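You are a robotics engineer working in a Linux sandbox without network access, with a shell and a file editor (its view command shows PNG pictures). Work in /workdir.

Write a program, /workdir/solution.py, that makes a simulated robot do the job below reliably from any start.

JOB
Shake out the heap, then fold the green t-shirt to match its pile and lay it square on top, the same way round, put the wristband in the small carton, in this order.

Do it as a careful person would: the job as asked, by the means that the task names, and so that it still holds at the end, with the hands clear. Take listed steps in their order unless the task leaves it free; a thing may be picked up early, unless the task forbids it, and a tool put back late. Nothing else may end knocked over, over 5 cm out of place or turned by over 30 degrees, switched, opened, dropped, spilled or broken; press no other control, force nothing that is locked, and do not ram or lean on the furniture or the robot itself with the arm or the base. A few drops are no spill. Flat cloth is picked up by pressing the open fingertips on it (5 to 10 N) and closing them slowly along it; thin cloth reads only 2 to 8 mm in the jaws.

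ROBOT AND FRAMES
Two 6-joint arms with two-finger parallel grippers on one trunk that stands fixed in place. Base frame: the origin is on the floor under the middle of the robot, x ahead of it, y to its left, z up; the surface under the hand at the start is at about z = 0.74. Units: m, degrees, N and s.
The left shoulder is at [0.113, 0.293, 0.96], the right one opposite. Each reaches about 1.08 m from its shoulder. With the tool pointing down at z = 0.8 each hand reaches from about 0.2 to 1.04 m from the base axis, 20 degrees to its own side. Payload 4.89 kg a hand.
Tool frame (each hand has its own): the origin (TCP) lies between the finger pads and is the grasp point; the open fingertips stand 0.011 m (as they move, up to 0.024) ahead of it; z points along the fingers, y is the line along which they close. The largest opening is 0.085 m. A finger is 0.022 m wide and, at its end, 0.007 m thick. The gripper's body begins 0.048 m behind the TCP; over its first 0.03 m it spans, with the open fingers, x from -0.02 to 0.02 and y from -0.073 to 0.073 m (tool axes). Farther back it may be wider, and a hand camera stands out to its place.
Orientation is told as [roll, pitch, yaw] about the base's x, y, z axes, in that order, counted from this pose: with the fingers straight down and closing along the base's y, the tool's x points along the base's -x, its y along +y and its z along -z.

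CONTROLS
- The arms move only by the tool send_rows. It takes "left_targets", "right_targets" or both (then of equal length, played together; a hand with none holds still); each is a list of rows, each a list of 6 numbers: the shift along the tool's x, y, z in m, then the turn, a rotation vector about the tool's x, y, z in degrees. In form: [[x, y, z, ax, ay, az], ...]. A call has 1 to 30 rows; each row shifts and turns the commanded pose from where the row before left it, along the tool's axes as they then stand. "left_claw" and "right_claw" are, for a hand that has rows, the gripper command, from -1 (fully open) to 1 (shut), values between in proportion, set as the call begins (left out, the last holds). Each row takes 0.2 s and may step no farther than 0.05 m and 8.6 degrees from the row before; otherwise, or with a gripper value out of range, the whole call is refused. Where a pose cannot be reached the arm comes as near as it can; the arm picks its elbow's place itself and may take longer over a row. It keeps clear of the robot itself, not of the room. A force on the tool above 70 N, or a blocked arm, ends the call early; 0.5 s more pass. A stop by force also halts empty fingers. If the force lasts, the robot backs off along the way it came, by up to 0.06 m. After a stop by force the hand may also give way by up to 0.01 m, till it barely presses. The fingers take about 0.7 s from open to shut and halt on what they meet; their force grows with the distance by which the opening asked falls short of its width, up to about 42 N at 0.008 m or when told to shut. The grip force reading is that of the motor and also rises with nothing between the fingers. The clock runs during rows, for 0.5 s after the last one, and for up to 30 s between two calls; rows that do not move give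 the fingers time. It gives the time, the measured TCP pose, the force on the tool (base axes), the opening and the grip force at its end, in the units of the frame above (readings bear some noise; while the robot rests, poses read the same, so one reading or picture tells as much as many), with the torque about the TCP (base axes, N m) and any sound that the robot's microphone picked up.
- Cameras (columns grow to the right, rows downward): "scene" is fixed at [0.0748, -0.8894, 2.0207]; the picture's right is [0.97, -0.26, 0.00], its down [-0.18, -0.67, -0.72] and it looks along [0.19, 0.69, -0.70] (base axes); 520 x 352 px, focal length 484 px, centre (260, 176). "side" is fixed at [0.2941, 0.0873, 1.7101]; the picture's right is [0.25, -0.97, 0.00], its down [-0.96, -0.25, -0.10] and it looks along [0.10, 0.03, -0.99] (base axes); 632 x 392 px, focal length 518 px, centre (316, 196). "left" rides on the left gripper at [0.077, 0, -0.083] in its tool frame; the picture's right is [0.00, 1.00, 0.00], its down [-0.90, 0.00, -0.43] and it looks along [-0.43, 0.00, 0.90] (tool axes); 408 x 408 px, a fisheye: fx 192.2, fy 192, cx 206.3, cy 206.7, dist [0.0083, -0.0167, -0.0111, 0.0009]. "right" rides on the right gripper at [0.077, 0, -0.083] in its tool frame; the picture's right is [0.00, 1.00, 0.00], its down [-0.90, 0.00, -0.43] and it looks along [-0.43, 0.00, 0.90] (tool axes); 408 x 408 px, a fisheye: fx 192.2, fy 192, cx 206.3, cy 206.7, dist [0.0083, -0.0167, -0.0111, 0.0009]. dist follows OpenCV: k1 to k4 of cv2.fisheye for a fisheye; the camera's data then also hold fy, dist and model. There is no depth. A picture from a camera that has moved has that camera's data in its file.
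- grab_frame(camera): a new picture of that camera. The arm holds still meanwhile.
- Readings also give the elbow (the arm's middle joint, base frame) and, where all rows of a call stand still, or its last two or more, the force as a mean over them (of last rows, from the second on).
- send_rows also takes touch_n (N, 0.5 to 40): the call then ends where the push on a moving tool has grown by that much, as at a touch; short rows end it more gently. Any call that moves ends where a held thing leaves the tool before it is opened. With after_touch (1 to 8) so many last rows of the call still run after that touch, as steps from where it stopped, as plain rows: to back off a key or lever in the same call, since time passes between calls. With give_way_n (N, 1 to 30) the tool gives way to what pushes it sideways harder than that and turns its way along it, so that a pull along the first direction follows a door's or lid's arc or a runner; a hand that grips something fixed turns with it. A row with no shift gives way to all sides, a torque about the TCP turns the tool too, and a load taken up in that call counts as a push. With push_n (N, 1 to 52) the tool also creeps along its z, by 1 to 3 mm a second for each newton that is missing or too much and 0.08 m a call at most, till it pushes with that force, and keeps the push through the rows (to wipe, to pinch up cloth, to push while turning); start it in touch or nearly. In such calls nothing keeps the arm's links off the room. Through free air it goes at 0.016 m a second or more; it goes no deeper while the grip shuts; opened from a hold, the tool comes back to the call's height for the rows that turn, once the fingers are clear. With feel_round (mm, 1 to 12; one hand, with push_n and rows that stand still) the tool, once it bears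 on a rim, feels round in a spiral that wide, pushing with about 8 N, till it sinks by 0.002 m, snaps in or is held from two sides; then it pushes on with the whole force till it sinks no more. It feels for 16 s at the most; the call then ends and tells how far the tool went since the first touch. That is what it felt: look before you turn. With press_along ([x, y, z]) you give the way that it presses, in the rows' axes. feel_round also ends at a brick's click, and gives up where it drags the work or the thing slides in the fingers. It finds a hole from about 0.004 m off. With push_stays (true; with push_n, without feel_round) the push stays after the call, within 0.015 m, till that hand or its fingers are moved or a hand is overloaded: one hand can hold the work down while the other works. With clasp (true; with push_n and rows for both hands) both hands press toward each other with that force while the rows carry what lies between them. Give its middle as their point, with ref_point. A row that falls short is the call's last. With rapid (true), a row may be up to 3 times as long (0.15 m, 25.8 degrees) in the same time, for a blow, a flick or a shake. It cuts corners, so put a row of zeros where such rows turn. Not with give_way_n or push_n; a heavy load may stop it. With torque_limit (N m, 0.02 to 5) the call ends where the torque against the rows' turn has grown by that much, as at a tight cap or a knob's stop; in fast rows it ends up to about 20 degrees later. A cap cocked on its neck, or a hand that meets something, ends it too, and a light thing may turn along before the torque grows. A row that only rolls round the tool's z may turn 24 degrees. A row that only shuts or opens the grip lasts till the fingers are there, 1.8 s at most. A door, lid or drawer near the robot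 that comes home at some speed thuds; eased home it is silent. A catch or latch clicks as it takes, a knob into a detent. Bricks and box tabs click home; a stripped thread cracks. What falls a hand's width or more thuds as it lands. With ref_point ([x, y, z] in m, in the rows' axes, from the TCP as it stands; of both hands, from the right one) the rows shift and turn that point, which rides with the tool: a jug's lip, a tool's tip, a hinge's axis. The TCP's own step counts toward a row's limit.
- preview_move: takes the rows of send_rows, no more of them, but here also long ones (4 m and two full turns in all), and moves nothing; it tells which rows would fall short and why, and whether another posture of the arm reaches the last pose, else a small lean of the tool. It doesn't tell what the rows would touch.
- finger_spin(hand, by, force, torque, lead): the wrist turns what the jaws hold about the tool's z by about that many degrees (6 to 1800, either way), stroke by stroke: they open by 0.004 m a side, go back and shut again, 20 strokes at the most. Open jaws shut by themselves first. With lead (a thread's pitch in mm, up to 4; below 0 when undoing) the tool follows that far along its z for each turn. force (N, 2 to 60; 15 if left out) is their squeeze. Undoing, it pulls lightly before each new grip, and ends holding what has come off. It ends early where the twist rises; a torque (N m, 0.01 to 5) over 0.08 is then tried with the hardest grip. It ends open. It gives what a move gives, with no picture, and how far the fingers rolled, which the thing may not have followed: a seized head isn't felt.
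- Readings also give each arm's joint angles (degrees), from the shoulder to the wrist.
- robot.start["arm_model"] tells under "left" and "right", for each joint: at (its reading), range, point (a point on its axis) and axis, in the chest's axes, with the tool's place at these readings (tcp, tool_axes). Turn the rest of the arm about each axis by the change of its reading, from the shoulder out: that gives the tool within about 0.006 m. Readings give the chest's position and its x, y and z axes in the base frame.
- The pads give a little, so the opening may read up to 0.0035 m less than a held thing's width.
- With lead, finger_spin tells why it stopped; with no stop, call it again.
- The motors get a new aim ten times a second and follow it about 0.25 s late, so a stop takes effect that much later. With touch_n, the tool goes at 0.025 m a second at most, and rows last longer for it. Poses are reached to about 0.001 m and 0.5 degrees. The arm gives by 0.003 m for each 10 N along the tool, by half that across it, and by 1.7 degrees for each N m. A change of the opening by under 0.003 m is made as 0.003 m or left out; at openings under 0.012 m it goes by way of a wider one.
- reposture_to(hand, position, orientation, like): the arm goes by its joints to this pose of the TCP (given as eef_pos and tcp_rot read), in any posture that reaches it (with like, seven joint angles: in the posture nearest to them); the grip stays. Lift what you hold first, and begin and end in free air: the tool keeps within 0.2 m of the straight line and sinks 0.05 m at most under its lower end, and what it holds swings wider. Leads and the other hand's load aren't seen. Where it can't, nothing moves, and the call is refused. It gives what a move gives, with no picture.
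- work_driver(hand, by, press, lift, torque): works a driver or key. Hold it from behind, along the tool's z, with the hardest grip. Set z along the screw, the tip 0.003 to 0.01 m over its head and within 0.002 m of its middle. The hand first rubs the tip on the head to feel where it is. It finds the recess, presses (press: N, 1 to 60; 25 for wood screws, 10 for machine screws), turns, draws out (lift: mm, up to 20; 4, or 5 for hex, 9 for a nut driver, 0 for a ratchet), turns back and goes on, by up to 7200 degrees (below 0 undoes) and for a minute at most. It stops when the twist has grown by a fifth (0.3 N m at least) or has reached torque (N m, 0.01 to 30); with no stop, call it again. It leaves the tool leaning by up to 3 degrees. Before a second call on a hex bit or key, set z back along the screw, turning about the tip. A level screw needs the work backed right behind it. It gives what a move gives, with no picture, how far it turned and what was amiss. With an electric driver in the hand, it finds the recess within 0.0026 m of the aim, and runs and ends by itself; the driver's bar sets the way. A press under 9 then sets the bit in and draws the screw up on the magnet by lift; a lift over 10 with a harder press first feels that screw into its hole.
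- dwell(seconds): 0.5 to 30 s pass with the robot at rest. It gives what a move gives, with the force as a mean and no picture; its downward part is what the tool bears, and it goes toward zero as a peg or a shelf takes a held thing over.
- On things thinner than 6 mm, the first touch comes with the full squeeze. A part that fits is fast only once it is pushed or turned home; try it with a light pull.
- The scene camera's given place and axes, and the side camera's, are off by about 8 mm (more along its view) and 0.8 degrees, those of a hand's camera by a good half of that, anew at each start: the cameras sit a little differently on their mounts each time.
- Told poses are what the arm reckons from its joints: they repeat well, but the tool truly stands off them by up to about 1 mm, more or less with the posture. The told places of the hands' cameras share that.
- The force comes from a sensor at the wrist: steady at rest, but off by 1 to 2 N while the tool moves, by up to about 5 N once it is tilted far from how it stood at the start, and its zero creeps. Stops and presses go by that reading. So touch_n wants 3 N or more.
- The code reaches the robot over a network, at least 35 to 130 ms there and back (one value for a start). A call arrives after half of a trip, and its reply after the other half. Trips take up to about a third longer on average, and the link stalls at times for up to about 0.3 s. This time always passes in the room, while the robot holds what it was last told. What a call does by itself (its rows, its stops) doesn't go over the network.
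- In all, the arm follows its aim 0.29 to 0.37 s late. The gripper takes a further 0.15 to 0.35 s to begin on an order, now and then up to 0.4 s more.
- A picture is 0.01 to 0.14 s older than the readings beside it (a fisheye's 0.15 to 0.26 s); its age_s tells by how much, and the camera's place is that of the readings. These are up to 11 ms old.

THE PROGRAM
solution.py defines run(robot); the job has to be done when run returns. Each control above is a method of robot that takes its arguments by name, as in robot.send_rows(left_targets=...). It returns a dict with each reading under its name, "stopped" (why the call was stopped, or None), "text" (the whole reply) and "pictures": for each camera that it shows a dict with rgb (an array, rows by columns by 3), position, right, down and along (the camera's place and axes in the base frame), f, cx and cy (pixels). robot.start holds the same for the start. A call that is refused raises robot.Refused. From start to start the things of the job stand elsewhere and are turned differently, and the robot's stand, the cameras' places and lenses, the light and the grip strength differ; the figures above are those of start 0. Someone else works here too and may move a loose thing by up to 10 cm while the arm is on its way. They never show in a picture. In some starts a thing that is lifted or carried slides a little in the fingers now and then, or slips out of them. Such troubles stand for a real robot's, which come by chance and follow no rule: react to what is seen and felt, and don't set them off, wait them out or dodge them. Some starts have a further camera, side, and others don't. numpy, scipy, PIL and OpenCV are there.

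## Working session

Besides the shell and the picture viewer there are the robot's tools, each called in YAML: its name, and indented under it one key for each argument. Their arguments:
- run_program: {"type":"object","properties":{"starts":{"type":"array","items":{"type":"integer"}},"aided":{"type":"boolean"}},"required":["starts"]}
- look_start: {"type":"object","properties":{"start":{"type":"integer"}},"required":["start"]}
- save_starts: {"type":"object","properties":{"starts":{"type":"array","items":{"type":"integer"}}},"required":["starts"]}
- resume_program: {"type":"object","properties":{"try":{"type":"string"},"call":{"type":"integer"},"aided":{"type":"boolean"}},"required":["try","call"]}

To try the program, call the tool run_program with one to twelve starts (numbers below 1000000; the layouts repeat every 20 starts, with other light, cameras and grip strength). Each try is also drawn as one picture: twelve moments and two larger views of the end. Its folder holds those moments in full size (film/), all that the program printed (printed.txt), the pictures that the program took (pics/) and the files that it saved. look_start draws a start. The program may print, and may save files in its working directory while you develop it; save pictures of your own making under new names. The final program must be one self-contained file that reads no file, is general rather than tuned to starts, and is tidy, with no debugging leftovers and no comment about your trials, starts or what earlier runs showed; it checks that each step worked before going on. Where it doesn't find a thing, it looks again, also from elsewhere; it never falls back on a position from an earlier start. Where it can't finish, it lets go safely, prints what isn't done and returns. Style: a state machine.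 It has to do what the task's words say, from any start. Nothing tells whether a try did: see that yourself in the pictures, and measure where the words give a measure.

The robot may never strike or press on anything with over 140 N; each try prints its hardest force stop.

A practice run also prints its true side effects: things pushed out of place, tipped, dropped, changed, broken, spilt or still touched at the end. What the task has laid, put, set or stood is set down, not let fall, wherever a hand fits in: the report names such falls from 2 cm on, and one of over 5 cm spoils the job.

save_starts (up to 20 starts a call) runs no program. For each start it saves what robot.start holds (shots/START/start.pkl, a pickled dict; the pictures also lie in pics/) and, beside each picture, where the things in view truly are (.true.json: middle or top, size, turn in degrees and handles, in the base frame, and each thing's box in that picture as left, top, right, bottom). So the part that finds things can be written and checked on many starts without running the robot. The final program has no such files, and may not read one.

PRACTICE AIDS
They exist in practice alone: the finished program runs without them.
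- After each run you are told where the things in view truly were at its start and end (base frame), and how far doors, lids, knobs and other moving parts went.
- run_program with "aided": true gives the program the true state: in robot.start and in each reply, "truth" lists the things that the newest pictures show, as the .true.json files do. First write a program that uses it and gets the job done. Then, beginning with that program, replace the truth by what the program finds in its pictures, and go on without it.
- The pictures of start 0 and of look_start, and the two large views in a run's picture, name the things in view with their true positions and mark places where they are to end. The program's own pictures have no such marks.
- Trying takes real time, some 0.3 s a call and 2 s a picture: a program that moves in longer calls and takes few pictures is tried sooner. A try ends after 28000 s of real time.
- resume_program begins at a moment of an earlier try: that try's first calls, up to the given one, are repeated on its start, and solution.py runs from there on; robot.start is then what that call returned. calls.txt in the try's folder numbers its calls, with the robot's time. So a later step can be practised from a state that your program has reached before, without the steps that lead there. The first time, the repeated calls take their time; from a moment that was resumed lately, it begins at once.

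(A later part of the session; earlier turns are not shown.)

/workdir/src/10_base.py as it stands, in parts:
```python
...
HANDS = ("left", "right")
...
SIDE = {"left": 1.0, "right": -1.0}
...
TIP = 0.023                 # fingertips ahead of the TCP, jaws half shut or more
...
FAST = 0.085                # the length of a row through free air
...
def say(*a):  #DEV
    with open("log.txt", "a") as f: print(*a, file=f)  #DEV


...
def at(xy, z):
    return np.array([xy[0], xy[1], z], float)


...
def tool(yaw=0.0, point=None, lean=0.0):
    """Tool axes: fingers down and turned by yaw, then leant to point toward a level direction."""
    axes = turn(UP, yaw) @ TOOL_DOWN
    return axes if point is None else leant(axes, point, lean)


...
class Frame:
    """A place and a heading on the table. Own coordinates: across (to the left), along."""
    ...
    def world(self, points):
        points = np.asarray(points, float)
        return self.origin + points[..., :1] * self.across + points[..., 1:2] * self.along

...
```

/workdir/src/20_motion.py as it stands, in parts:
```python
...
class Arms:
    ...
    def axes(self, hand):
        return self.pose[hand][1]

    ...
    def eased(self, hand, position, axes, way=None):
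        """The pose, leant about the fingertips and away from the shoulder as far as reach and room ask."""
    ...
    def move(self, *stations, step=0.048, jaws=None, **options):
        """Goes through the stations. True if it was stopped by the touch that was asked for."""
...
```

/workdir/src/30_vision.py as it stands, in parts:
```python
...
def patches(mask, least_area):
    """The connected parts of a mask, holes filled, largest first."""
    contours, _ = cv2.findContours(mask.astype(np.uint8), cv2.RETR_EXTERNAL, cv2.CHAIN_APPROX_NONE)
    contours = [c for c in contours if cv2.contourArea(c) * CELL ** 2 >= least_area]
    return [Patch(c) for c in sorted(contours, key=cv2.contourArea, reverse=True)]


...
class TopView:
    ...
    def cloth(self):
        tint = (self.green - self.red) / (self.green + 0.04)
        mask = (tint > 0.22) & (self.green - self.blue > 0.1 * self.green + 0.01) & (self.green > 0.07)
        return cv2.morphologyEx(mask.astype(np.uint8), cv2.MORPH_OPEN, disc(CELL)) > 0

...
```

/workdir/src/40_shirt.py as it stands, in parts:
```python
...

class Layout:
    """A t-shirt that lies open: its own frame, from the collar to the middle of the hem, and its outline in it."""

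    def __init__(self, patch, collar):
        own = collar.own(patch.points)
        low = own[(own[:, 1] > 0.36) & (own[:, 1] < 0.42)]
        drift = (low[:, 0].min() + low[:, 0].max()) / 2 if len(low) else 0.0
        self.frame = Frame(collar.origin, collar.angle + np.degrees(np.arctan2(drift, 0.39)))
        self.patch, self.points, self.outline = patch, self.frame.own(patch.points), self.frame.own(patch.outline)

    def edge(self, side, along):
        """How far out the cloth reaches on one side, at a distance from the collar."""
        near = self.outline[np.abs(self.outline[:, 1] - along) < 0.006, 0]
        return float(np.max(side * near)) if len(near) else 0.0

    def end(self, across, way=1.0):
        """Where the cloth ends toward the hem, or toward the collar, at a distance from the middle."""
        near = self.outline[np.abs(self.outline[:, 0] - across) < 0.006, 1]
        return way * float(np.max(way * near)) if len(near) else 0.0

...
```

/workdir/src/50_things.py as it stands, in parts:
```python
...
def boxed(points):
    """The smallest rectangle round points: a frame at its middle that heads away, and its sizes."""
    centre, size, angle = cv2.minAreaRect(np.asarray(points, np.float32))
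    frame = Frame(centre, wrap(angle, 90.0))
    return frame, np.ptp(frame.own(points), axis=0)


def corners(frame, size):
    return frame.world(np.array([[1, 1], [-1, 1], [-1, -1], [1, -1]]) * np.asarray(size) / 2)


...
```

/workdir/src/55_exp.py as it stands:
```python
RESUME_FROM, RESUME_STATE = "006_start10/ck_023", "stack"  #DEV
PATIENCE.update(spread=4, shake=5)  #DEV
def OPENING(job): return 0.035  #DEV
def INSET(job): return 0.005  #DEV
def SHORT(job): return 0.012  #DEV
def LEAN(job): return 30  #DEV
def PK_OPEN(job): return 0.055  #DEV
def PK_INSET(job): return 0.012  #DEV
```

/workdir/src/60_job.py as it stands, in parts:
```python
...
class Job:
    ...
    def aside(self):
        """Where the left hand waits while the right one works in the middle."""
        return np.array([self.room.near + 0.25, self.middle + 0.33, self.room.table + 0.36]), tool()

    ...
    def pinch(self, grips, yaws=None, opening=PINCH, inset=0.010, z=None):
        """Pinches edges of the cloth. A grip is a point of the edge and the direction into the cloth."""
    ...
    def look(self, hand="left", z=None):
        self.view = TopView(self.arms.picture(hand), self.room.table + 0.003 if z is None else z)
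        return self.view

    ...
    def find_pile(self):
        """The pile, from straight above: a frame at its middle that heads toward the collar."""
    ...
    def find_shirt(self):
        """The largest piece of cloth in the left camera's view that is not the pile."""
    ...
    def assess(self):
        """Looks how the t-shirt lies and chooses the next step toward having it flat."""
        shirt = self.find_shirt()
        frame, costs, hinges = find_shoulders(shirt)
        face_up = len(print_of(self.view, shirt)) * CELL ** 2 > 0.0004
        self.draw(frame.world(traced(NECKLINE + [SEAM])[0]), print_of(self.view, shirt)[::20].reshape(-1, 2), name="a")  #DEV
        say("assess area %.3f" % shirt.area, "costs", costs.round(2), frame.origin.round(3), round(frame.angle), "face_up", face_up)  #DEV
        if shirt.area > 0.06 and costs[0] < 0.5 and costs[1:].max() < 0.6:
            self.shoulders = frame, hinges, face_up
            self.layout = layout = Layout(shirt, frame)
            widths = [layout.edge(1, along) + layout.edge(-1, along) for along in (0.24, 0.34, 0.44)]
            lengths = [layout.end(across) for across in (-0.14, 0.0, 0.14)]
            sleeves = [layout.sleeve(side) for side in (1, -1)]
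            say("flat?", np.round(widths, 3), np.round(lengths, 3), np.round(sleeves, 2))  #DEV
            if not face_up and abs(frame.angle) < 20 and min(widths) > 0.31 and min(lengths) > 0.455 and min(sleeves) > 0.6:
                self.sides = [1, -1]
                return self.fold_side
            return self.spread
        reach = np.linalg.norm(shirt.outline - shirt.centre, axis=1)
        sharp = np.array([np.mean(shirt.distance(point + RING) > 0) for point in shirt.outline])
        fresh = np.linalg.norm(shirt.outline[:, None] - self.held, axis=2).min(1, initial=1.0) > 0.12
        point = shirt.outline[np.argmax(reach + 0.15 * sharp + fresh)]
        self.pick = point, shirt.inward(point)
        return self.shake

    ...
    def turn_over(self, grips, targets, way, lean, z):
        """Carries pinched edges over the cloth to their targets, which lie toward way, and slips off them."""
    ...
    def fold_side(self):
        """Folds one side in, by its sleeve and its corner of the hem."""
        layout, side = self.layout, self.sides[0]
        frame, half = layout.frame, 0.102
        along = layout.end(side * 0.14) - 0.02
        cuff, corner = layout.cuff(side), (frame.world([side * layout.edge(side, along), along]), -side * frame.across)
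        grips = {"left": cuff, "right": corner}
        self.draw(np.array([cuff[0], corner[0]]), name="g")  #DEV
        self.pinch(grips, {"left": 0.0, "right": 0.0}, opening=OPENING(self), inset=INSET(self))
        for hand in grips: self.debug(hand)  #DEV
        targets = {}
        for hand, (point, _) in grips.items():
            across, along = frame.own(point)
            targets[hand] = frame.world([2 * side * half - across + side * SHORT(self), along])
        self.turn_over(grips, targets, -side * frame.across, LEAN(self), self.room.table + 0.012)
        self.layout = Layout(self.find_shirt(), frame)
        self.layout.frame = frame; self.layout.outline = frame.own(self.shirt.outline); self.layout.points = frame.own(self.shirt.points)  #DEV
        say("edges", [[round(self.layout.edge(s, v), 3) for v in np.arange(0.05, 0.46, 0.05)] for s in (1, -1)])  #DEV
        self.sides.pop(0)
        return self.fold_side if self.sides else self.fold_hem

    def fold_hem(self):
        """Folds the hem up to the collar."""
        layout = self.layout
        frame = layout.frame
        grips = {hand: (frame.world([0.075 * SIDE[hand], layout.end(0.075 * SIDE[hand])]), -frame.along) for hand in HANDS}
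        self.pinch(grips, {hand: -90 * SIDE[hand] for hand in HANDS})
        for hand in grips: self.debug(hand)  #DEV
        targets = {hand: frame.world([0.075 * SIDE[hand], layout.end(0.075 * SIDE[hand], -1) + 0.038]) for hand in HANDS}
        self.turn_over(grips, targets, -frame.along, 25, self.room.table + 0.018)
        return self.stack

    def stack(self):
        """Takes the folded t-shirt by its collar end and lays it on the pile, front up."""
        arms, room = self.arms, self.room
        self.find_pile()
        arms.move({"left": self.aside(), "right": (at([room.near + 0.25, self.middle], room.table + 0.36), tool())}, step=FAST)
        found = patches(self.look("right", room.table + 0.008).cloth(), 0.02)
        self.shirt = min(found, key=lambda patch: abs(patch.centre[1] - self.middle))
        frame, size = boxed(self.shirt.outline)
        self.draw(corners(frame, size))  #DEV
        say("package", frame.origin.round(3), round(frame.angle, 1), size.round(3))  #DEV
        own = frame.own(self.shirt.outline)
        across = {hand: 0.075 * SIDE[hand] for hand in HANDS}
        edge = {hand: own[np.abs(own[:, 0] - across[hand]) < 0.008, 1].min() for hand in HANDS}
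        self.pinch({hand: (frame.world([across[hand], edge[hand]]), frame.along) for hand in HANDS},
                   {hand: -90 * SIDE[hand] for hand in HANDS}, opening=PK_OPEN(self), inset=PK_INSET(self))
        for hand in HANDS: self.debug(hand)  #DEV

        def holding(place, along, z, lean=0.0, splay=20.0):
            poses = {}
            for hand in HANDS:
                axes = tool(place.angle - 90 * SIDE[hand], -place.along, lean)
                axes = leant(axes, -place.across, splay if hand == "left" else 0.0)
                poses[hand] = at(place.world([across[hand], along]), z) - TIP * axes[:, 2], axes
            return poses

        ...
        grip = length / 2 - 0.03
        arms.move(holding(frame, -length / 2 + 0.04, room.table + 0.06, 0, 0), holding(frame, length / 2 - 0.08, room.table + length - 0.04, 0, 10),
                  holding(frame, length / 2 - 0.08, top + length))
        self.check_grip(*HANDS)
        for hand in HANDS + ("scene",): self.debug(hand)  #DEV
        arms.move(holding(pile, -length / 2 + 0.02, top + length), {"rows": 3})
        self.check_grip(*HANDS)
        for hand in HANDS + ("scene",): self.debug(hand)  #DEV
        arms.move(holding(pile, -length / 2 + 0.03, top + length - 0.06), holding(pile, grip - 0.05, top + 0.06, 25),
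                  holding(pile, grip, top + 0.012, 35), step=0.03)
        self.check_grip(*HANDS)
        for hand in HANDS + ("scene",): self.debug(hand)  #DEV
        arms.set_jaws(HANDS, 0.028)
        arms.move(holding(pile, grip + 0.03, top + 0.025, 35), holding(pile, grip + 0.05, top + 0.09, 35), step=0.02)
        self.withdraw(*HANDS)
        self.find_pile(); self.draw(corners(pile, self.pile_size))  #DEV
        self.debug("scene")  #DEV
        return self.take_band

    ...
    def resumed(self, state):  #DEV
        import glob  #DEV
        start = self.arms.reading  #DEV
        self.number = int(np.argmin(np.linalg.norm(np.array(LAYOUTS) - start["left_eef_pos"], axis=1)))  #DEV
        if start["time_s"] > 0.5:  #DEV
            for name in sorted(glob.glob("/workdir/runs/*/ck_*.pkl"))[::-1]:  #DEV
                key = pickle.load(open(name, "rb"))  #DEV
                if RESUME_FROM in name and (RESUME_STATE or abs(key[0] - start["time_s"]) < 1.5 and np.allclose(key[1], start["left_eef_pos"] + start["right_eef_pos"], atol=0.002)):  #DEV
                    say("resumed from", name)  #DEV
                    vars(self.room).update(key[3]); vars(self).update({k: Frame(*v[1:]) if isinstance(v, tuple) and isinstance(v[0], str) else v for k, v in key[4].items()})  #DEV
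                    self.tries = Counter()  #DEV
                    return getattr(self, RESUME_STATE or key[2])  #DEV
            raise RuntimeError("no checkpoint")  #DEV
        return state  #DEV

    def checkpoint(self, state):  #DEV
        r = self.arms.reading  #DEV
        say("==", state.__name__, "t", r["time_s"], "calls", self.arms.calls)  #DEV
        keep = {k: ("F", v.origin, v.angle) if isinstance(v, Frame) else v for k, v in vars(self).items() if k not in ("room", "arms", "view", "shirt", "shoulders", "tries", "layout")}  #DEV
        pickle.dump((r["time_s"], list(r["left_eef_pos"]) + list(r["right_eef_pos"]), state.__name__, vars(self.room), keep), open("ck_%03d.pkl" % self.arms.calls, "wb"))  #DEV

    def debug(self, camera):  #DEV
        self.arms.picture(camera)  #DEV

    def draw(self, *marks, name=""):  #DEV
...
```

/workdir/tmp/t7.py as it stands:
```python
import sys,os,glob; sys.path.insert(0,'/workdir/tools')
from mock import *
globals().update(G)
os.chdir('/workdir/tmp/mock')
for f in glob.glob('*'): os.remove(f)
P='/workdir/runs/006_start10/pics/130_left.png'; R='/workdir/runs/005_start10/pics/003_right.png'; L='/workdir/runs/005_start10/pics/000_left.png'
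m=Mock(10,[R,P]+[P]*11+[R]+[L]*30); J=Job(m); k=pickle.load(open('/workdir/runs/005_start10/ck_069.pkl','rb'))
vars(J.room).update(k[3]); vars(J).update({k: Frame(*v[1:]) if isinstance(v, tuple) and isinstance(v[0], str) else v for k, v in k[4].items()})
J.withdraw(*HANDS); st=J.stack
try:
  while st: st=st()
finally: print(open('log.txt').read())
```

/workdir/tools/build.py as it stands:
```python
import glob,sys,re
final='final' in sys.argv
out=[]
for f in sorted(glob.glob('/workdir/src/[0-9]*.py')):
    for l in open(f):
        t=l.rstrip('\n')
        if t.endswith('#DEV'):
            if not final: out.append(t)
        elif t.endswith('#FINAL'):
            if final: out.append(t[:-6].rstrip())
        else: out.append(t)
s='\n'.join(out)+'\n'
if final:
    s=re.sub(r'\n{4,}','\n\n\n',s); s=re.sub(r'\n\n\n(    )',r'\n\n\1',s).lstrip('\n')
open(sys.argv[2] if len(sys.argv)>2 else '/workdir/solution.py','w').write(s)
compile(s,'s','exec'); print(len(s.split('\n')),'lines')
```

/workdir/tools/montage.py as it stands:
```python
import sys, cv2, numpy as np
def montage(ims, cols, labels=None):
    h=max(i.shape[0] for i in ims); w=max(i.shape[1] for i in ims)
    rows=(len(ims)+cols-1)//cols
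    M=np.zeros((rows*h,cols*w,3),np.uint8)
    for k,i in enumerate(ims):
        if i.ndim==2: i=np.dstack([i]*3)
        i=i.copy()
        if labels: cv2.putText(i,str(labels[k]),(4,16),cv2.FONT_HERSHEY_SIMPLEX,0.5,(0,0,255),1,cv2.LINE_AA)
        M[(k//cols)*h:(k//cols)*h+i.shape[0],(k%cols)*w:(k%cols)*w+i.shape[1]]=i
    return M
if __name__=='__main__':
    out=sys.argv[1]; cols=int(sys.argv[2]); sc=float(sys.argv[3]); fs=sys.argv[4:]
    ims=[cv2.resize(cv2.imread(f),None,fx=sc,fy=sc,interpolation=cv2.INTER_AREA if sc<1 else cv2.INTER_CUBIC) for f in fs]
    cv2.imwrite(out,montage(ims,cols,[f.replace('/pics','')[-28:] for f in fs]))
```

```bash
cd /workdir && python - <<'E'
p='src/60_job.py'; s=open(p).read()
s=s.replace('''                poses[hand] = at(place.world([across[hand], along]), z) - TIP * axes[:, 2], axes
''','''                poses[hand] = arms.eased(hand, at(place.world([across[hand], along]), z) - TIP * axes[:, 2], axes, -place.across)
''')
s=s.replace("holding(pile, grip - 0.05, top + 0.06, 25)","holding(pile, grip - 0.05, top + 0.06, 20)").replace(", 35), step=0.03)",", 25), step=0.03)").replace("top + 0.025, 35), holding(pile, grip + 0.05, top + 0.09, 35)","top + 0.025, 25), holding(pile, grip + 0.04, top + 0.09, 15)")
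open(p,'w').write(s)
E
python tools/build.py; python tmp/t7.py 2>&1 | tail -40 | cut -c1-200
```

```text
1072 lines
    #1 t2.0 r0 l [0.562, 0.004, 1.15] [0, 0, 0] w85.1 F[0, 0, 0] r [0.562, -0.456, 1.15] [0, 0, 0] w85.1 F[0, 0, 0]  
pile [ 0.407 -0.463] 5.1 [0.21  0.233] []
    #3 t3.6 r0 l [0.482, 0.284, 1.1] [0, 0, 0] w85.1 F[0, 0, 0] r [0.482, -0.046, 1.1] [0, 0, 0] w85.1 F[0, 0, 0]  
package [ 0.371 -0.029] 0.8 [0.216 0.237]
    #5 t6.4 r0 l [0.268, 0.044, 0.763] [0, 0, -89] w55.0 F[0, 0, 0] r [0.266, -0.106, 0.763] [0, 0, 91] w55.0 F[0, 0, 0]  
    #6 t7.2 r0 l [0.268, 0.044, 0.763] [0, 0, -89] w4.0 F[0, 0, 0] r [0.266, -0.106, 0.763] [0, 0, 91] w4.0 F[0, 0, 0]  
    #9 t9.4 r0 l [0.409, 0.054, 1.036] [0, -20, -89] w4.0 F[0, 0, 0] r [0.411, -0.104, 1.038] [0, 0, 91] w4.0 F[0, 0, 0]  
    #13 t12.6 r0 l [0.301, -0.389, 1.036] [0, -20, -85] w4.0 F[0, 0, 0] r [0.315, -0.547, 1.038] [0, 0, 95] w4.0 F[0, 0, 0]  
    #17 t15.8 r0 l [0.497, -0.373, 0.809] [-25, -20, -85] w4.0 F[0, 0, 0] r [0.511, -0.529, 0.81] [25, 0, 95] w4.0 F[0, 0, 0]  
    #21 t16.6 r0 l [0.497, -0.373, 0.809] [-25, -20, -85] w28.0 F[0, 0, 0] r [0.511, -0.529, 0.81] [25, 0, 95] w28.0 F[0, 0, 0]  
    #22 t18.4 r0 l [0.533, -0.369, 0.888] [-15, -20, -85] w28.0 F[0, 0, 0] r [0.547, -0.526, 0.89] [15, 0, 95] w28.0 F[0, 0, 0]  
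    #23 t20.4 r0 l [0.562, 0.004, 1.15] [0, 0, 0] w28.0 F[0, 0, 0] r [0.562, -0.456, 1.15] [0, 0, 0] w28.0 F[0, 0, 0]  
pile [ 0.413 -0.441] 6.1 [0.222 0.231] []
    #26 t21.8 r0 l [0.532, 0.284, 1.1] [0, 0, 0] w85.0 F[0, 0, 0]  
carton [0.497 0.359] [0.142 0.109] 29 []
wristband [0.316 0.302] [0.076 0.05 ] 34 []
    #29 t23.2 r0 l [0.316, 0.302, 0.87] [0, 0, 0] w85.0 F[0, 0, 0]  

Traceback (most recent call last):
  File "/workdir/tmp/t7.py", line 11, in <module>
    while st: st=st()
                 ~~^^
  File "<string>", line 1009, in take_band
  File "<string>", line 993, in find_thing
Setback: the wristband is not in view
```

resume_program:
  try: "006_start10"
  call: 104
  aided: true

```text
start 10: the program crashed; ended at 231 s after 33 calls; force stops 0; side effects: wristband is still touched; picture: runs/007_start10/film.png
truly, at the start (base frame, m): green t-shirt middle [0.474, -0.02, 0.775], its own corners (two of the hem, then the upper outer ends) [[0.393, -0.015, 0.742], [0.469, 0.003, 0.741], [0.491, -0.118, 0.741], [0.413, 0.053, 0.743]], the middle of its top edge [0.565, -0.073, 0.741], 17% lying open; wristband middle [0.32, 0.301, 0.765], turned -91.0 degrees; band carton top [0.501, 0.356, 0.744], turned -61.0 degrees; small carton middle [0.501, 0.356, 0.765], turned -61.0 degrees
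truly, at the end (base frame, m): green t-shirt middle [0.362, -0.391, 0.777], its own corners (two of the hem, then the upper outer ends) [[0.518, -0.412, 0.819], [0.495, -0.525, 0.807], [0.329, -0.303, 0.76], [0.32, -0.349, 0.776]], the middle of its top edge [0.245, -0.257, 0.742], 40% lying open; wristband middle [0.319, 0.306, 0.885], turned -92.0 degrees; band carton top [0.501, 0.356, 0.744], turned -61.0 degrees; small carton middle [0.501, 0.356, 0.765], turned -61.0 degrees; folded green t-shirt middle [0.414, -0.459, 0.771], turned -85.0 degrees; folded green t-shirt middle [0.426, -0.451, 0.75], turned -88.0 degrees
Traceback (most recent call last):
  File "solution.py", line 1071, in run
    Job(robot).run()
    ~~~~~~~~~~~~~~^^
  File "solution.py", line 609, in run
    self.checkpoint(state)  #DEV
    ~~~~~~~~~~~~~~~^^^^^^^
  File "solution.py", line 1056, in checkpoint
    pickle.dump((r["time_s"], list(r["left_eef_pos"]) + list(r["right_eef_pos"]), state.__name__, vars(self.room), keep), open("ck_%03d.pkl" % self.arms.calls, "wb"))  #DEV
    ~~~~~~~~~~~^^^^^^^^^^^^^^^^^^^^^^^^^^^^^^^^^^^^^^^^^^^^^^^^^^^^^^^^^^^^^^^^^^^^^^^^^^^^^^^^^^^^^^^^^^^^^^^^^^^^^^^^^^^^^^^^^^^^^^^^^^^^^^^^^^^^^^^^^^^^^^^^^^^^^^^
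_pickle.PicklingError: Can't pickle <class '<run_path>.Patch'>: import of module '<run_path>' failed
```

```bash
cd /workdir; cat runs/007_start10/log.txt | cut -c1-220; ls runs/007_start10/pics | grep png | tail -22; python tools/montage.py tmp/m.png 5 1.0 $(ls runs/007_start10/pics/*.png | tail -20)
```

```text
resumed from /workdir/runs/006_start10/ck_023.pkl
== stack t 194.4 calls 0
pile [ 0.408 -0.462] 4.6 [0.209 0.234] [([0.411, -0.461, 0.771], [0.215, 0.244, 0.021], -83.0), ([0.423, -0.452, 0.75], [0.215, 0.244, 0.021], -86.0)]
    #2 t197.2 r2 l [0.483, 0.284, 1.1] [0, 0, 0] w19.8 F[0, 0, 0] r [0.483, -0.047, 1.099] [0, 0, 0] w19.8 F[0, 0, 0] 
   truth {'centre': [0.392, -0.028, 0.754], 'top_z': 0.783, 'own_corners': [[0.256, 0.003, 0.758], [0.259, -0.09, 0.742], [0.372, 0.011, 0.758], [0.423, -0.025, 0.761]], 'lies_open': 0.27, 'neck': [0.286, -0.038, 0.742]}
package [ 0.371 -0.029] 0.9 [0.224 0.245]
    #4 t200.3 r8 l [0.265, 0.045, 0.764] [1, 0, -89] w56.2 F[0, 1, 8] r [0.263, -0.107, 0.765] [0, 0, 91] w56.2 F[0, -1, 8] 
    #5 t206.0 r43 l [0.266, 0.044, 0.769] [1, 0, -89] w7.2 F[0, 0, 19] r [0.265, -0.106, 0.769] [-1, 0, 91] w5.3 F[3, 0, 18] 
    #8 t209.4 r60 l [0.413, 0.054, 1.043] [0, -20, -89] w6.8 F[0, 1, 0] r [0.416, -0.104, 1.044] [0, 0, 91] w3.4 F[0, 0, 0] 
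    #12 t213.0 r77 l [0.298, -0.387, 1.043] [0, -20, -86] w6.8 F[0, 1, 0] r [0.312, -0.544, 1.046] [0, 0, 94] w3.4 F[0, 0, -1] 
    #16 t216.6 r99 l [0.503, -0.371, 0.809] [-25, -20, -86] w6.8 F[-3, -2, 4] r [0.516, -0.529, 0.811] [25, 0, 94] w3.4 F[-2, 0, 2] 
    #20 t218.4 r111 l [0.503, -0.371, 0.809] [-25, -20, -86] w28.1 F[-2, -1, 5] r [0.515, -0.529, 0.81] [25, 0, 94] w28.5 F[-1, -1, 0] 
    #21 t220.3 r119 l [0.539, -0.369, 0.887] [-15, -20, -86] w28.1 F[-1, 0, 1] r [0.552, -0.526, 0.89] [15, 0, 94] w28.5 F[-1, -1, 0] 
    #22 t222.5 r120 l [0.561, 0.003, 1.15] [0, 0, 0] w28.1 F[-1, 0, 0] r [0.563, -0.456, 1.15] [0, 0, 0] w28.5 F[0, 0, 0] 
   truth {'centre': [0.362, -0.391, 0.777], 'top_z': 0.825, 'own_corners': [[0.518, -0.412, 0.819], [0.495, -0.525, 0.807], [0.329, -0.303, 0.76], [0.32, -0.349, 0.776]], 'lies_open': 0.4, 'neck': [0.245, -0.257, 0.742]}
== take_band t 222.5 calls 24
    #25 t224.8 r122 l [0.533, 0.284, 1.1] [0, 0, 0] w85.1 F[-1, 0, 0] 
   truth {'centre': [0.362, -0.391, 0.777], 'top_z': 0.825, 'own_corners': [[0.518, -0.412, 0.819], [0.495, -0.525, 0.807], [0.329, -0.303, 0.76], [0.32, -0.349, 0.776]], 'lies_open': 0.4, 'neck': [0.245, -0.257, 0.742]}
carton [0.499 0.362] [0.119 0.101] 29 [None, [0.501, 0.356, 0.765]]
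   truth {'centre': [0.362, -0.391, 0.777], 'top_z': 0.825, 'own_corners': [[0.518, -0.412, 0.819], [0.495, -0.525, 0.807], [0.329, -0.303, 0.76], [0.32, -0.349, 0.776]], 'lies_open': 0.4, 'neck': [0.245, -0.257, 0.742]}
wristband [0.316 0.302] [0.052 0.059] -18 [[0.32, 0.301, 0.765]]
    #28 t226.8 r124 l [0.318, 0.302, 0.87] [0, 0, 0] w85.1 F[0, 0, 0] 
   truth {'centre': [0.362, -0.391, 0.777], 'top_z': 0.825, 'own_corners': [[0.518, -0.412, 0.819], [0.495, -0.525, 0.807], [0.329, -0.303, 0.76], [0.32, -0.349, 0.776]], 'lies_open': 0.4, 'neck': [0.245, -0.257, 0.742]}
wristband [0.32  0.305] [0.059 0.05 ] -43 [[0.32, 0.301, 0.765]]
    #30 t228.4 r125 l [0.322, 0.305, 0.769] [0, 0, 0] w85.1 F[0, 0, 1] 
    #31 t229.9 r126 l [0.322, 0.305, 0.769] [0, 0, 0] w54.7 F[0, 0, 1] 
    #32 t231.3 r127 l [0.322, 0.306, 0.889] [0, 0, 0] w54.7 F[0, 0, 0] 
== put_band t 231.3 calls 33
132_left.png
133_right.png
135_right.png
139_left.png
140_right.png
142_left.png
143_right.png
144_scene.png
146_left.png
147_right.png
148_scene.png
150_left.png
151_right.png
152_scene.png
156_right.png
157_scene.png
159_left.png
160_left.png
162_left.png
166_left.png
```

View /workdir/tmp/m.png

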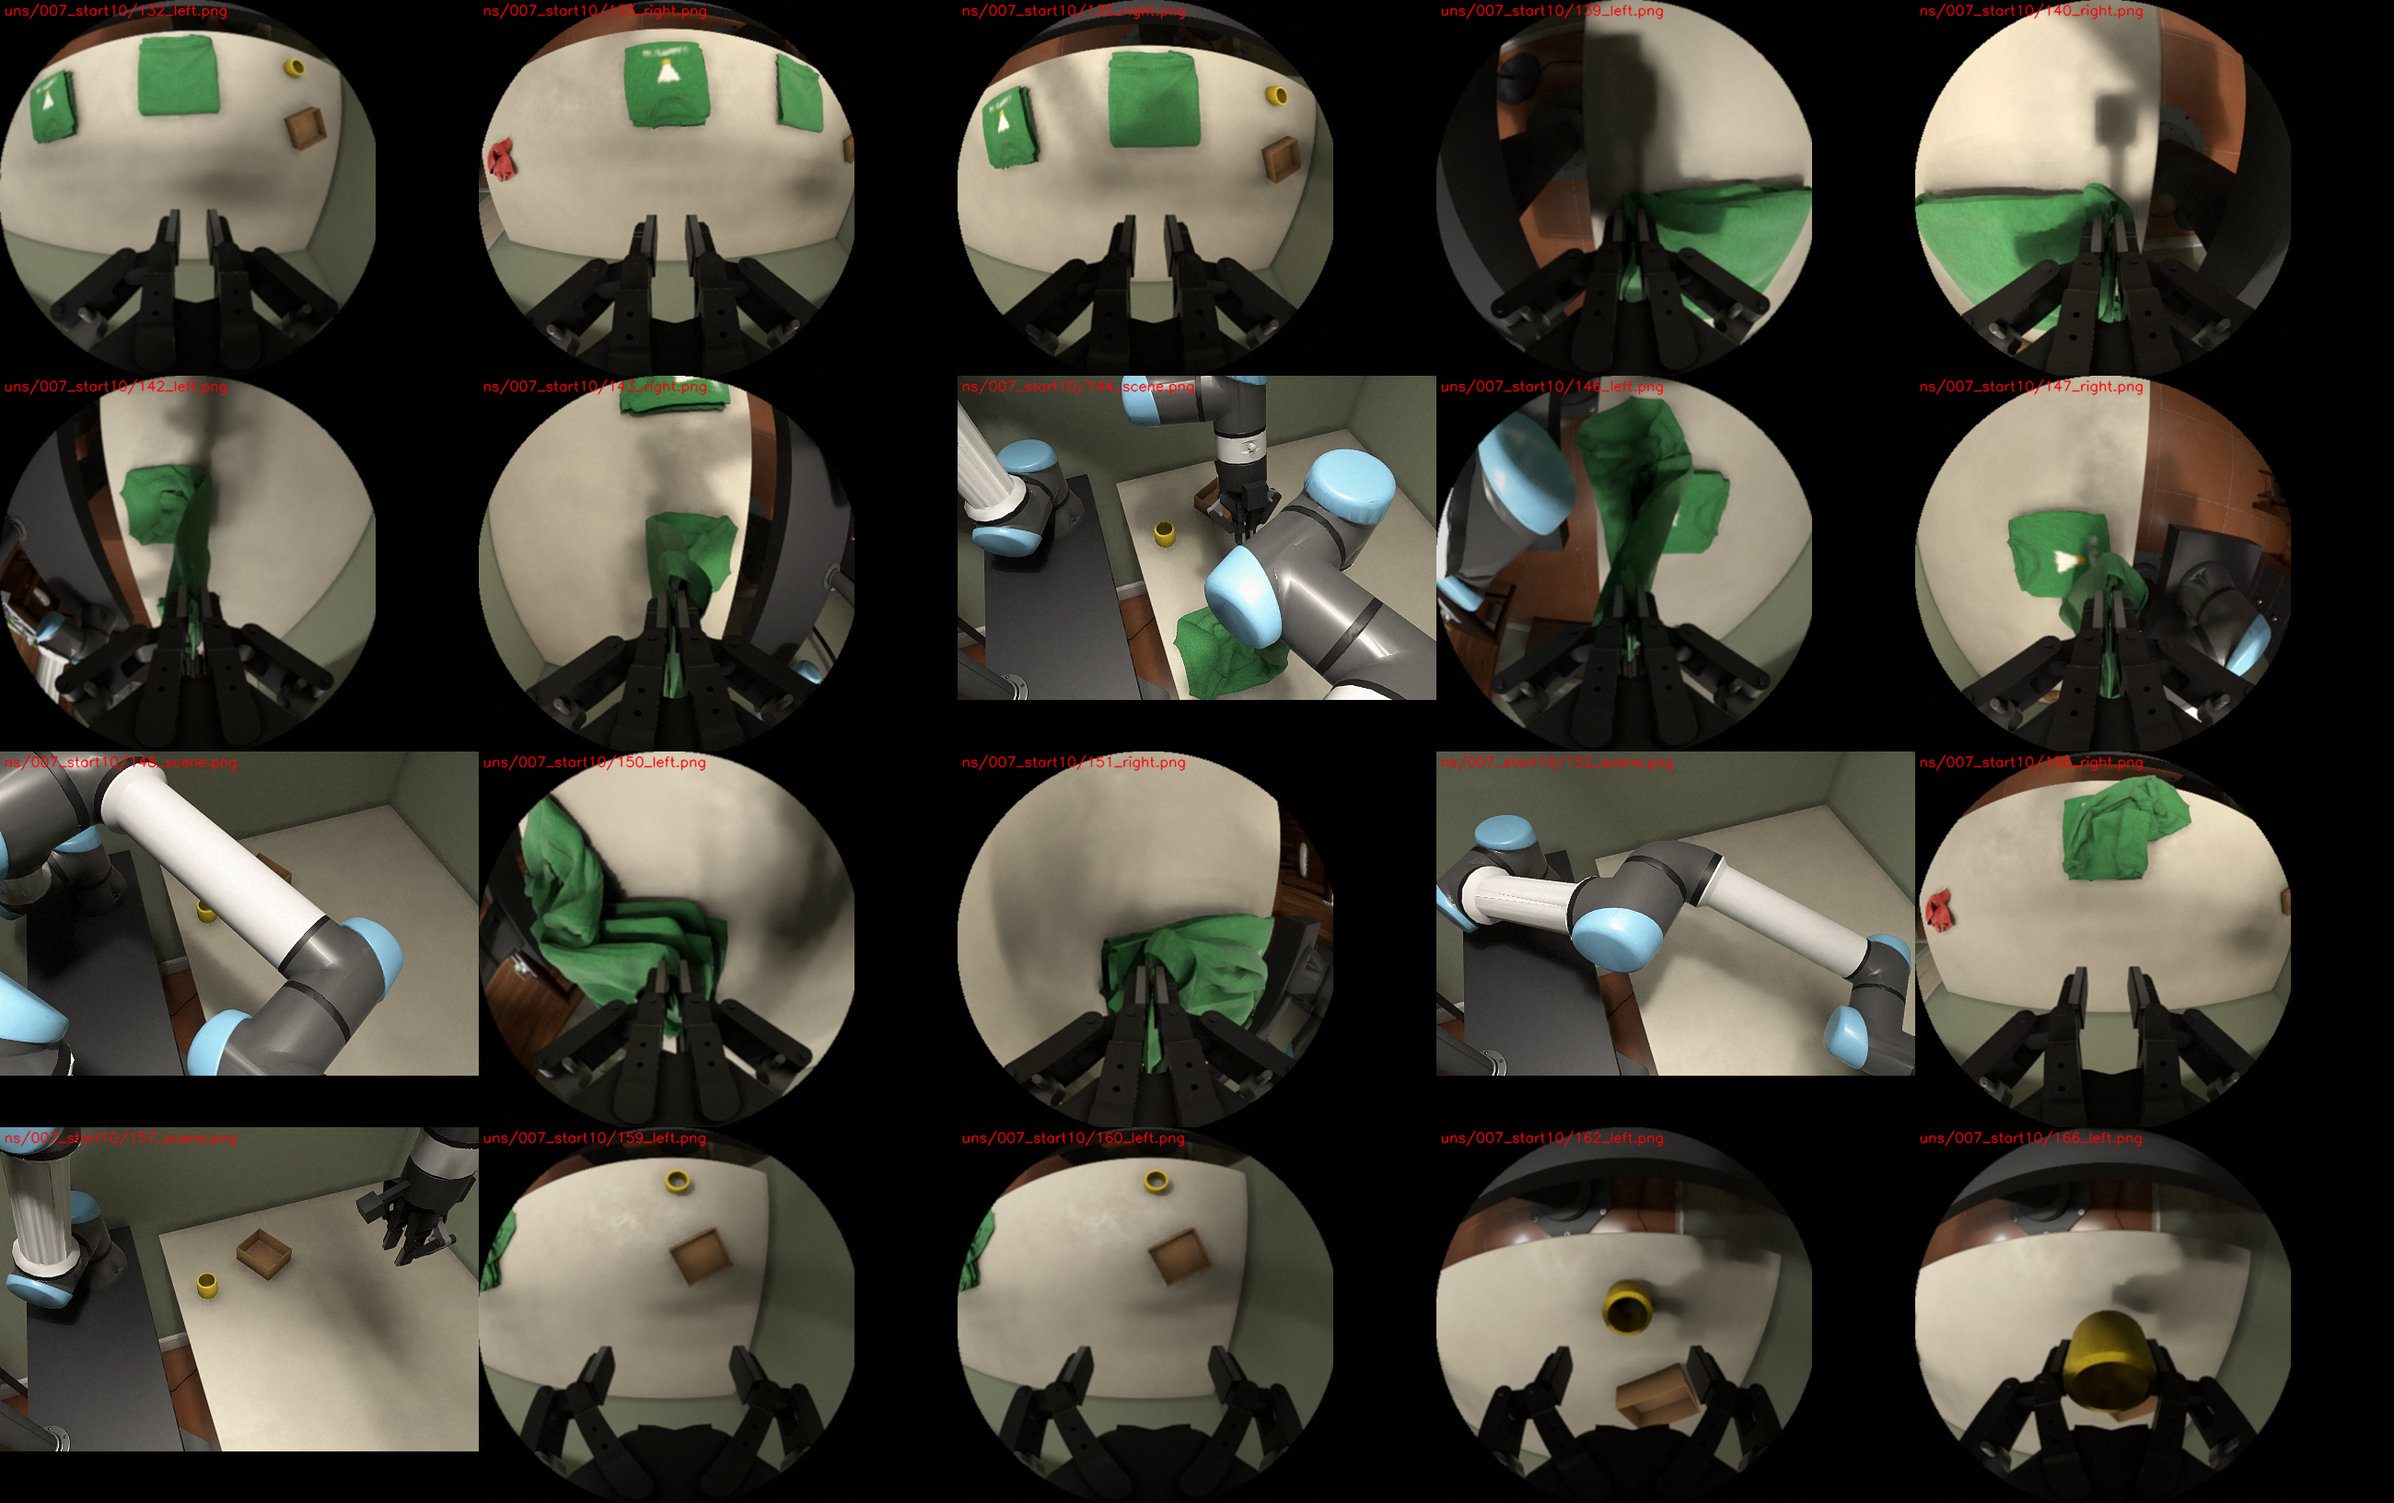

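```bash
cd /workdir && python - <<'E'
p='src/40_shirt.py'; s=open(p).read()
old=s[s.index("class Layout:"):s.index("    def edge(self, side, along):")]
new='''def toward_hem(patch, collar):
    """The collar's frame, turned so that it heads for the middle of the hem."""
    own = collar.own(patch.points)
    low = own[(own[:, 1] > 0.36) & (own[:, 1] < 0.42)]
    drift = (low[:, 0].min() + low[:, 0].max()) / 2 if len(low) else 0.0
    return Frame(collar.origin, collar.angle + np.degrees(np.arctan2(drift, 0.39)))


class Layout:
    """A t-shirt's outline in a frame that heads from the collar to the hem."""

    def __init__(self, patch, frame):
        self.patch, self.frame = patch, frame
        self.points, self.outline = frame.own(patch.points), frame.own(patch.outline)

'''
s=s.replace(old,new); open(p,'w').write(s)
p='src/60_job.py'; s=open(p).read()
s=s.replace("layout = Layout(shirt, frame)","layout = Layout(shirt, toward_hem(shirt, frame))")
s=s.replace("        self.layout.frame = frame; self.layout.outline = frame.own(self.shirt.outline); self.layout.points = frame.own(self.shirt.points)  #DEV\n","")
old=s[s.index("    def fold_hem(self):"):s.index("        def holding(place")]
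new='''    def fold_hem(self):
        """Folds the hem up to just short of the shoulders."""
        shirt = self.find_shirt()
        frame, size = boxed(shirt.outline)
        layout = Layout(shirt, frame)
        say("strip", frame.origin.round(3), round(frame.angle, 1), size.round(3), [round(layout.end(a, -1), 3) for a in (-0.075, -0.055, 0, 0.055, 0.075)])  #DEV
        grips = {hand: (frame.world([0.075 * SIDE[hand], layout.end(0.075 * SIDE[hand])]), -frame.along) for hand in HANDS}
        self.pinch(grips, {hand: -90 * SIDE[hand] for hand in HANDS})
        targets = {hand: frame.world([0.075 * SIDE[hand], -size[1] / 2 + HEM_SHORT(self)]) for hand in HANDS}
        self.turn_over(grips, targets, -frame.along, 25, self.room.table + 0.018)
        return self.stack

    def stack(self):
        """Takes the folded t-shirt by its collar end and lays it on the pile, front up."""
        arms, room = self.arms, self.room
        self.find_pile()
        arms.move({"left": self.aside(), "right": (at([room.near + 0.25, self.middle], room.table + 0.36), tool())}, step=FAST)
        found = patches(self.look("right", room.table + 0.008).cloth(), 0.02)
        self.shirt = min(found, key=lambda patch: abs(patch.centre[1] - self.middle))
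        frame, size = boxed(self.shirt.outline)
        self.draw(corners(frame, size))  #DEV
        say("package", frame.origin.round(3), round(frame.angle, 1), size.round(3))  #DEV
        layout = Layout(self.shirt, frame)
        across = {hand: 0.07 * SIDE[hand] for hand in HANDS}
        self.pinch({hand: (frame.world([across[hand], layout.end(across[hand], -1)]), frame.along) for hand in HANDS},
                   {hand: -90 * SIDE[hand] for hand in HANDS}, opening=PK_OPEN(self), inset=PK_INSET(self))
        for hand in HANDS: self.debug(hand)  #DEV

'''
s=s.replace(old,new)
s=s.replace('"tries", "layout")}','"tries", "layout", "carton")}')
open(p,'w').write(s)
p='src/55_exp.py'; s=open(p).read()
s=s.replace('"006_start10/ck_023", "stack"','"006_start10/ck_023", "fold_hem"').replace("def PK_OPEN(job): return 0.055","def PK_OPEN(job): return 0.06").replace("def PK_INSET(job): return 0.012","def PK_INSET(job): return 0.022")
s+="def HEM_SHORT(job): return 0.06  #DEV\n"
open(p,'w').write(s)
E
python tools/build.py
```

```text
1077 lines
```

resume_program:
  try: "006_start10"
  call: 92
  aided: true

```text
start 10: the program crashed; ended at 178 s after 0 calls; force stops 0; side effects: none; picture: runs/008_start10/film.png
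truly, at the start (base frame, m): green t-shirt middle [0.474, -0.02, 0.775], its own corners (two of the hem, then the upper outer ends) [[0.393, -0.015, 0.742], [0.469, 0.003, 0.741], [0.491, -0.118, 0.741], [0.413, 0.053, 0.743]], the middle of its top edge [0.565, -0.073, 0.741], 17% lying open; wristband middle [0.32, 0.301, 0.765], turned -91.0 degrees; band carton top [0.501, 0.356, 0.744], turned -61.0 degrees; small carton middle [0.501, 0.356, 0.765], turned -61.0 degrees
truly, at the end (base frame, m): green t-shirt middle [0.502, -0.025, 0.749], its own corners (two of the hem, then the upper outer ends) [[0.749, 0.012, 0.755], [0.736, -0.083, 0.76], [0.376, 0.012, 0.771], [0.422, -0.021, 0.76]], the middle of its top edge [0.282, -0.035, 0.742], 52% lying open; wristband middle [0.32, 0.301, 0.765], turned -91.0 degrees; band carton top [0.501, 0.356, 0.744], turned -61.0 degrees; folded green t-shirt middle [0.411, -0.461, 0.771], turned -83.0 degrees; folded green t-shirt middle [0.423, -0.452, 0.75], turned -86.0 degrees
Traceback (most recent call last):
  File "solution.py", line 1076, in run
    Job(robot).run()
    ~~~~~~~~~~~~~~^^
  File "solution.py", line 612, in run
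    state = self.resumed(state)  #DEV
  File "solution.py", line 1048, in resumed
    key = pickle.load(open(name, "rb"))  #DEV
EOFError: Ran out of input
```

```bash
cd /workdir; rm runs/007_start10/ck_033.pkl; sed -i 's|for name in sorted(glob.glob("/workdir/runs/\*/ck_\*.pkl"))\[::-1\]:|for name in sorted(glob.glob("/workdir/runs/%s*pkl" % (RESUME_FROM or "*/ck_")))[::-1]:|' src/60_job.py; python tools/build.py
```

```text
1077 lines
```

resume_program:
  try: "006_start10"
  call: 92
  aided: true

```text
start 10: the program ran to its end; ended at 247 s after 50 calls; force stops 0; side effects: none; picture: runs/009_start10/film.png
truly, at the start (base frame, m): green t-shirt middle [0.474, -0.02, 0.775], its own corners (two of the hem, then the upper outer ends) [[0.393, -0.015, 0.742], [0.469, 0.003, 0.741], [0.491, -0.118, 0.741], [0.413, 0.053, 0.743]], the middle of its top edge [0.565, -0.073, 0.741], 17% lying open; wristband middle [0.32, 0.301, 0.765], turned -91.0 degrees; band carton top [0.501, 0.356, 0.744], turned -61.0 degrees; small carton middle [0.501, 0.356, 0.765], turned -61.0 degrees
truly, at the end (base frame, m): green t-shirt middle [0.396, -0.482, 0.804], its own corners (two of the hem, then the upper outer ends) [[0.517, -0.41, 0.82], [0.515, -0.513, 0.803], [0.396, -0.416, 0.812], [0.379, -0.457, 0.813]], the middle of its top edge [0.456, -0.514, 0.808], 25% lying open; wristband middle [0.497, 0.357, 0.769], turned -63.0 degrees; band carton top [0.501, 0.356, 0.744], turned -61.0 degrees; folded green t-shirt middle [0.412, -0.46, 0.771], turned -84.0 degrees; folded green t-shirt middle [0.424, -0.451, 0.75], turned -87.0 degrees
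Done.
```

```bash
cd /workdir; cat runs/009_start10/log.txt | grep -v truth | cut -c1-220; python tools/montage.py tmp/m.png 5 0.9 $(ls runs/009_start10/pics/*.png | tail -22 | head -15)
```

```text
resumed from /workdir/runs/006_start10/ck_023.pkl
== fold_hem t 178.0 calls 0
strip [ 0.51  -0.023] 0.0 [0.206 0.471] [-0.232, -0.235, -0.226, -0.231, -0.221]
    #2 t181.1 r5 l [0.732, 0.052, 0.766] [0, 0, -90] w45.6 F[-1, 1, 8] r [0.73, -0.099, 0.766] [0, 0, 90] w46.0 F[-1, -1, 12] 
    #3 t186.8 r35 l [0.732, 0.052, 0.769] [0, 0, -90] w6.8 F[-3, 1, 14] r [0.729, -0.099, 0.768] [0, 0, 90] w4.9 F[-2, 0, 16] 
    #4 t191.2 r57 l [0.324, 0.051, 0.78] [25, 0, -90] w5.3 F[1, 2, 1] r [0.324, -0.099, 0.778] [-25, 0, 90] w5.3 F[2, 1, 3] 
    #7 t193.1 r67 l [0.324, 0.051, 0.779] [25, 0, -90] w20.5 F[0, 2, 0] r [0.324, -0.099, 0.778] [-25, 0, 90] w20.1 F[1, 1, 0] 
    #8 t194.9 r72 l [0.274, 0.051, 0.859] [25, 0, -90] w20.5 F[1, 2, -2] r [0.274, -0.099, 0.858] [-25, 0, 90] w20.1 F[0, 0, 0] 
    #9 t198.1 r73 l [0.562, 0.004, 1.149] [0, 0, 0] w20.5 F[0, 0, 0] r [0.562, -0.456, 1.15] [0, 0, 0] w20.1 F[0, 0, 0] 
== stack t 198.1 calls 9
pile [ 0.408 -0.462] 4.4 [0.21  0.233] [([0.411, -0.461, 0.771], [0.215, 0.244, 0.021], -83.0), ([0.423, -0.452, 0.75], [0.215, 0.244, 0.021], -86.0)]
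    #11 t200.8 r76 l [0.482, 0.283, 1.1] [0, 0, 0] w20.5 F[0, 0, 0] r [0.483, -0.047, 1.098] [0, 0, 0] w20.1 F[0, 0, 0] 
package [ 0.396 -0.021] 0.0 [0.221 0.24 ]
    #13 t203.9 r83 l [0.312, 0.046, 0.767] [0, 0, -90] w61.2 F[1, 1, 8] r [0.298, -0.094, 0.766] [-1, 0, 90] w61.6 F[2, -2, 11] 
    #14 t209.6 r117 l [0.314, 0.046, 0.772] [0, 0, -90] w7.2 F[2, 1, 19] r [0.298, -0.094, 0.77] [0, 0, 90] w4.2 F[-10, -3, 48] 
    #17 t213.0 r142 l [0.436, 0.056, 1.04] [0, -20, -90] w5.3 F[0, 1, 0] r [0.437, -0.092, 1.039] [0, 0, 90] w4.2 F[0, 0, -1] 
    #21 t216.7 r158 l [0.304, -0.392, 1.04] [0, -20, -86] w5.3 F[0, 1, 0] r [0.314, -0.54, 1.041] [0, 0, 94] w4.2 F[0, 0, -1] 
    #25 t220.3 r180 l [0.502, -0.377, 0.811] [-25, -20, -85] w5.3 F[-5, -1, 7] r [0.512, -0.525, 0.812] [26, 0, 94] w4.9 F[-4, -1, 6] 
    #29 t222.3 r195 l [0.502, -0.377, 0.811] [-26, -20, -85] w28.1 F[-1, -1, 3] r [0.512, -0.526, 0.812] [26, 0, 94] w27.7 F[-1, 0, 0] 
    #30 t224.3 r203 l [0.539, -0.374, 0.888] [-15, -20, -86] w28.5 F[-1, 0, 1] r [0.549, -0.522, 0.89] [15, 0, 94] w27.7 F[-1, 0, 0] 
    #31 t226.4 r204 l [0.562, 0.004, 1.15] [0, 0, 0] w28.5 F[0, 0, 0] r [0.563, -0.456, 1.15] [0, 0, 0] w27.7 F[0, 0, 0] 
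pile [ 0.396 -0.472] 3.7 [0.235 0.261] [([0.412, -0.46, 0.771], [0.215, 0.244, 0.021], -84.0), ([0.424, -0.451, 0.75], [0.215, 0.244, 0.021], -87.0)]
== take_band t 226.4 calls 33
    #34 t228.2 r206 l [0.531, 0.284, 1.099] [0, 0, 0] w85.1 F[0, 0, 0] 
carton [0.499 0.363] [0.119 0.101] 29 [None, [0.501, 0.356, 0.765]]
wristband [0.316 0.303] [0.052 0.06 ] 0 [[0.32, 0.301, 0.765]]
    #37 t230.2 r208 l [0.314, 0.303, 0.87] [0, 0, 0] w85.1 F[0, 0, 0] 
wristband [0.323 0.303] [0.054 0.064] -26 [[0.32, 0.301, 0.765]]
    #39 t231.8 r209 l [0.321, 0.302, 0.77] [0, 0, 0] w85.1 F[0, -1, 0] 
    #40 t233.3 r210 l [0.32, 0.302, 0.771] [0, 0, 0] w54.7 F[0, 0, 0] 
    #41 t234.6 r211 l [0.32, 0.302, 0.89] [0, 0, 0] w54.7 F[0, 0, 0] 
== put_band t 234.6 calls 42
    #43 t237.1 r213 l [0.566, 0.363, 0.94] [0, 0, 0] w54.7 F[0, 0, 0] 
carton [0.501 0.358] [0.125 0.103] 29 [None, [0.501, 0.356, 0.765]]
    #45 t239.4 r215 l [0.498, 0.358, 0.79] [0, 0, 28] w54.7 F[0, 0, 0] 
    #46 t242.0 r218 l [0.498, 0.358, 0.775] [0, 0, 28] w54.7 F[-1, 0, 3] 
    #47 t243.3 r219 l [0.498, 0.358, 0.774] [0, 0, 28] w66.1 F[0, 0, 1] 
    #48 t244.6 r220 l [0.499, 0.358, 0.914] [0, 0, 28] w66.1 F[0, 0, 0] 
    #50 t246.8 r222 l [0.561, 0.004, 1.149] [0, 0, 0] w66.1 F[0, 0, 0] r [0.562, -0.456, 1.149] [0, 0, 0] w27.7 F[0, 0, 0] 
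```

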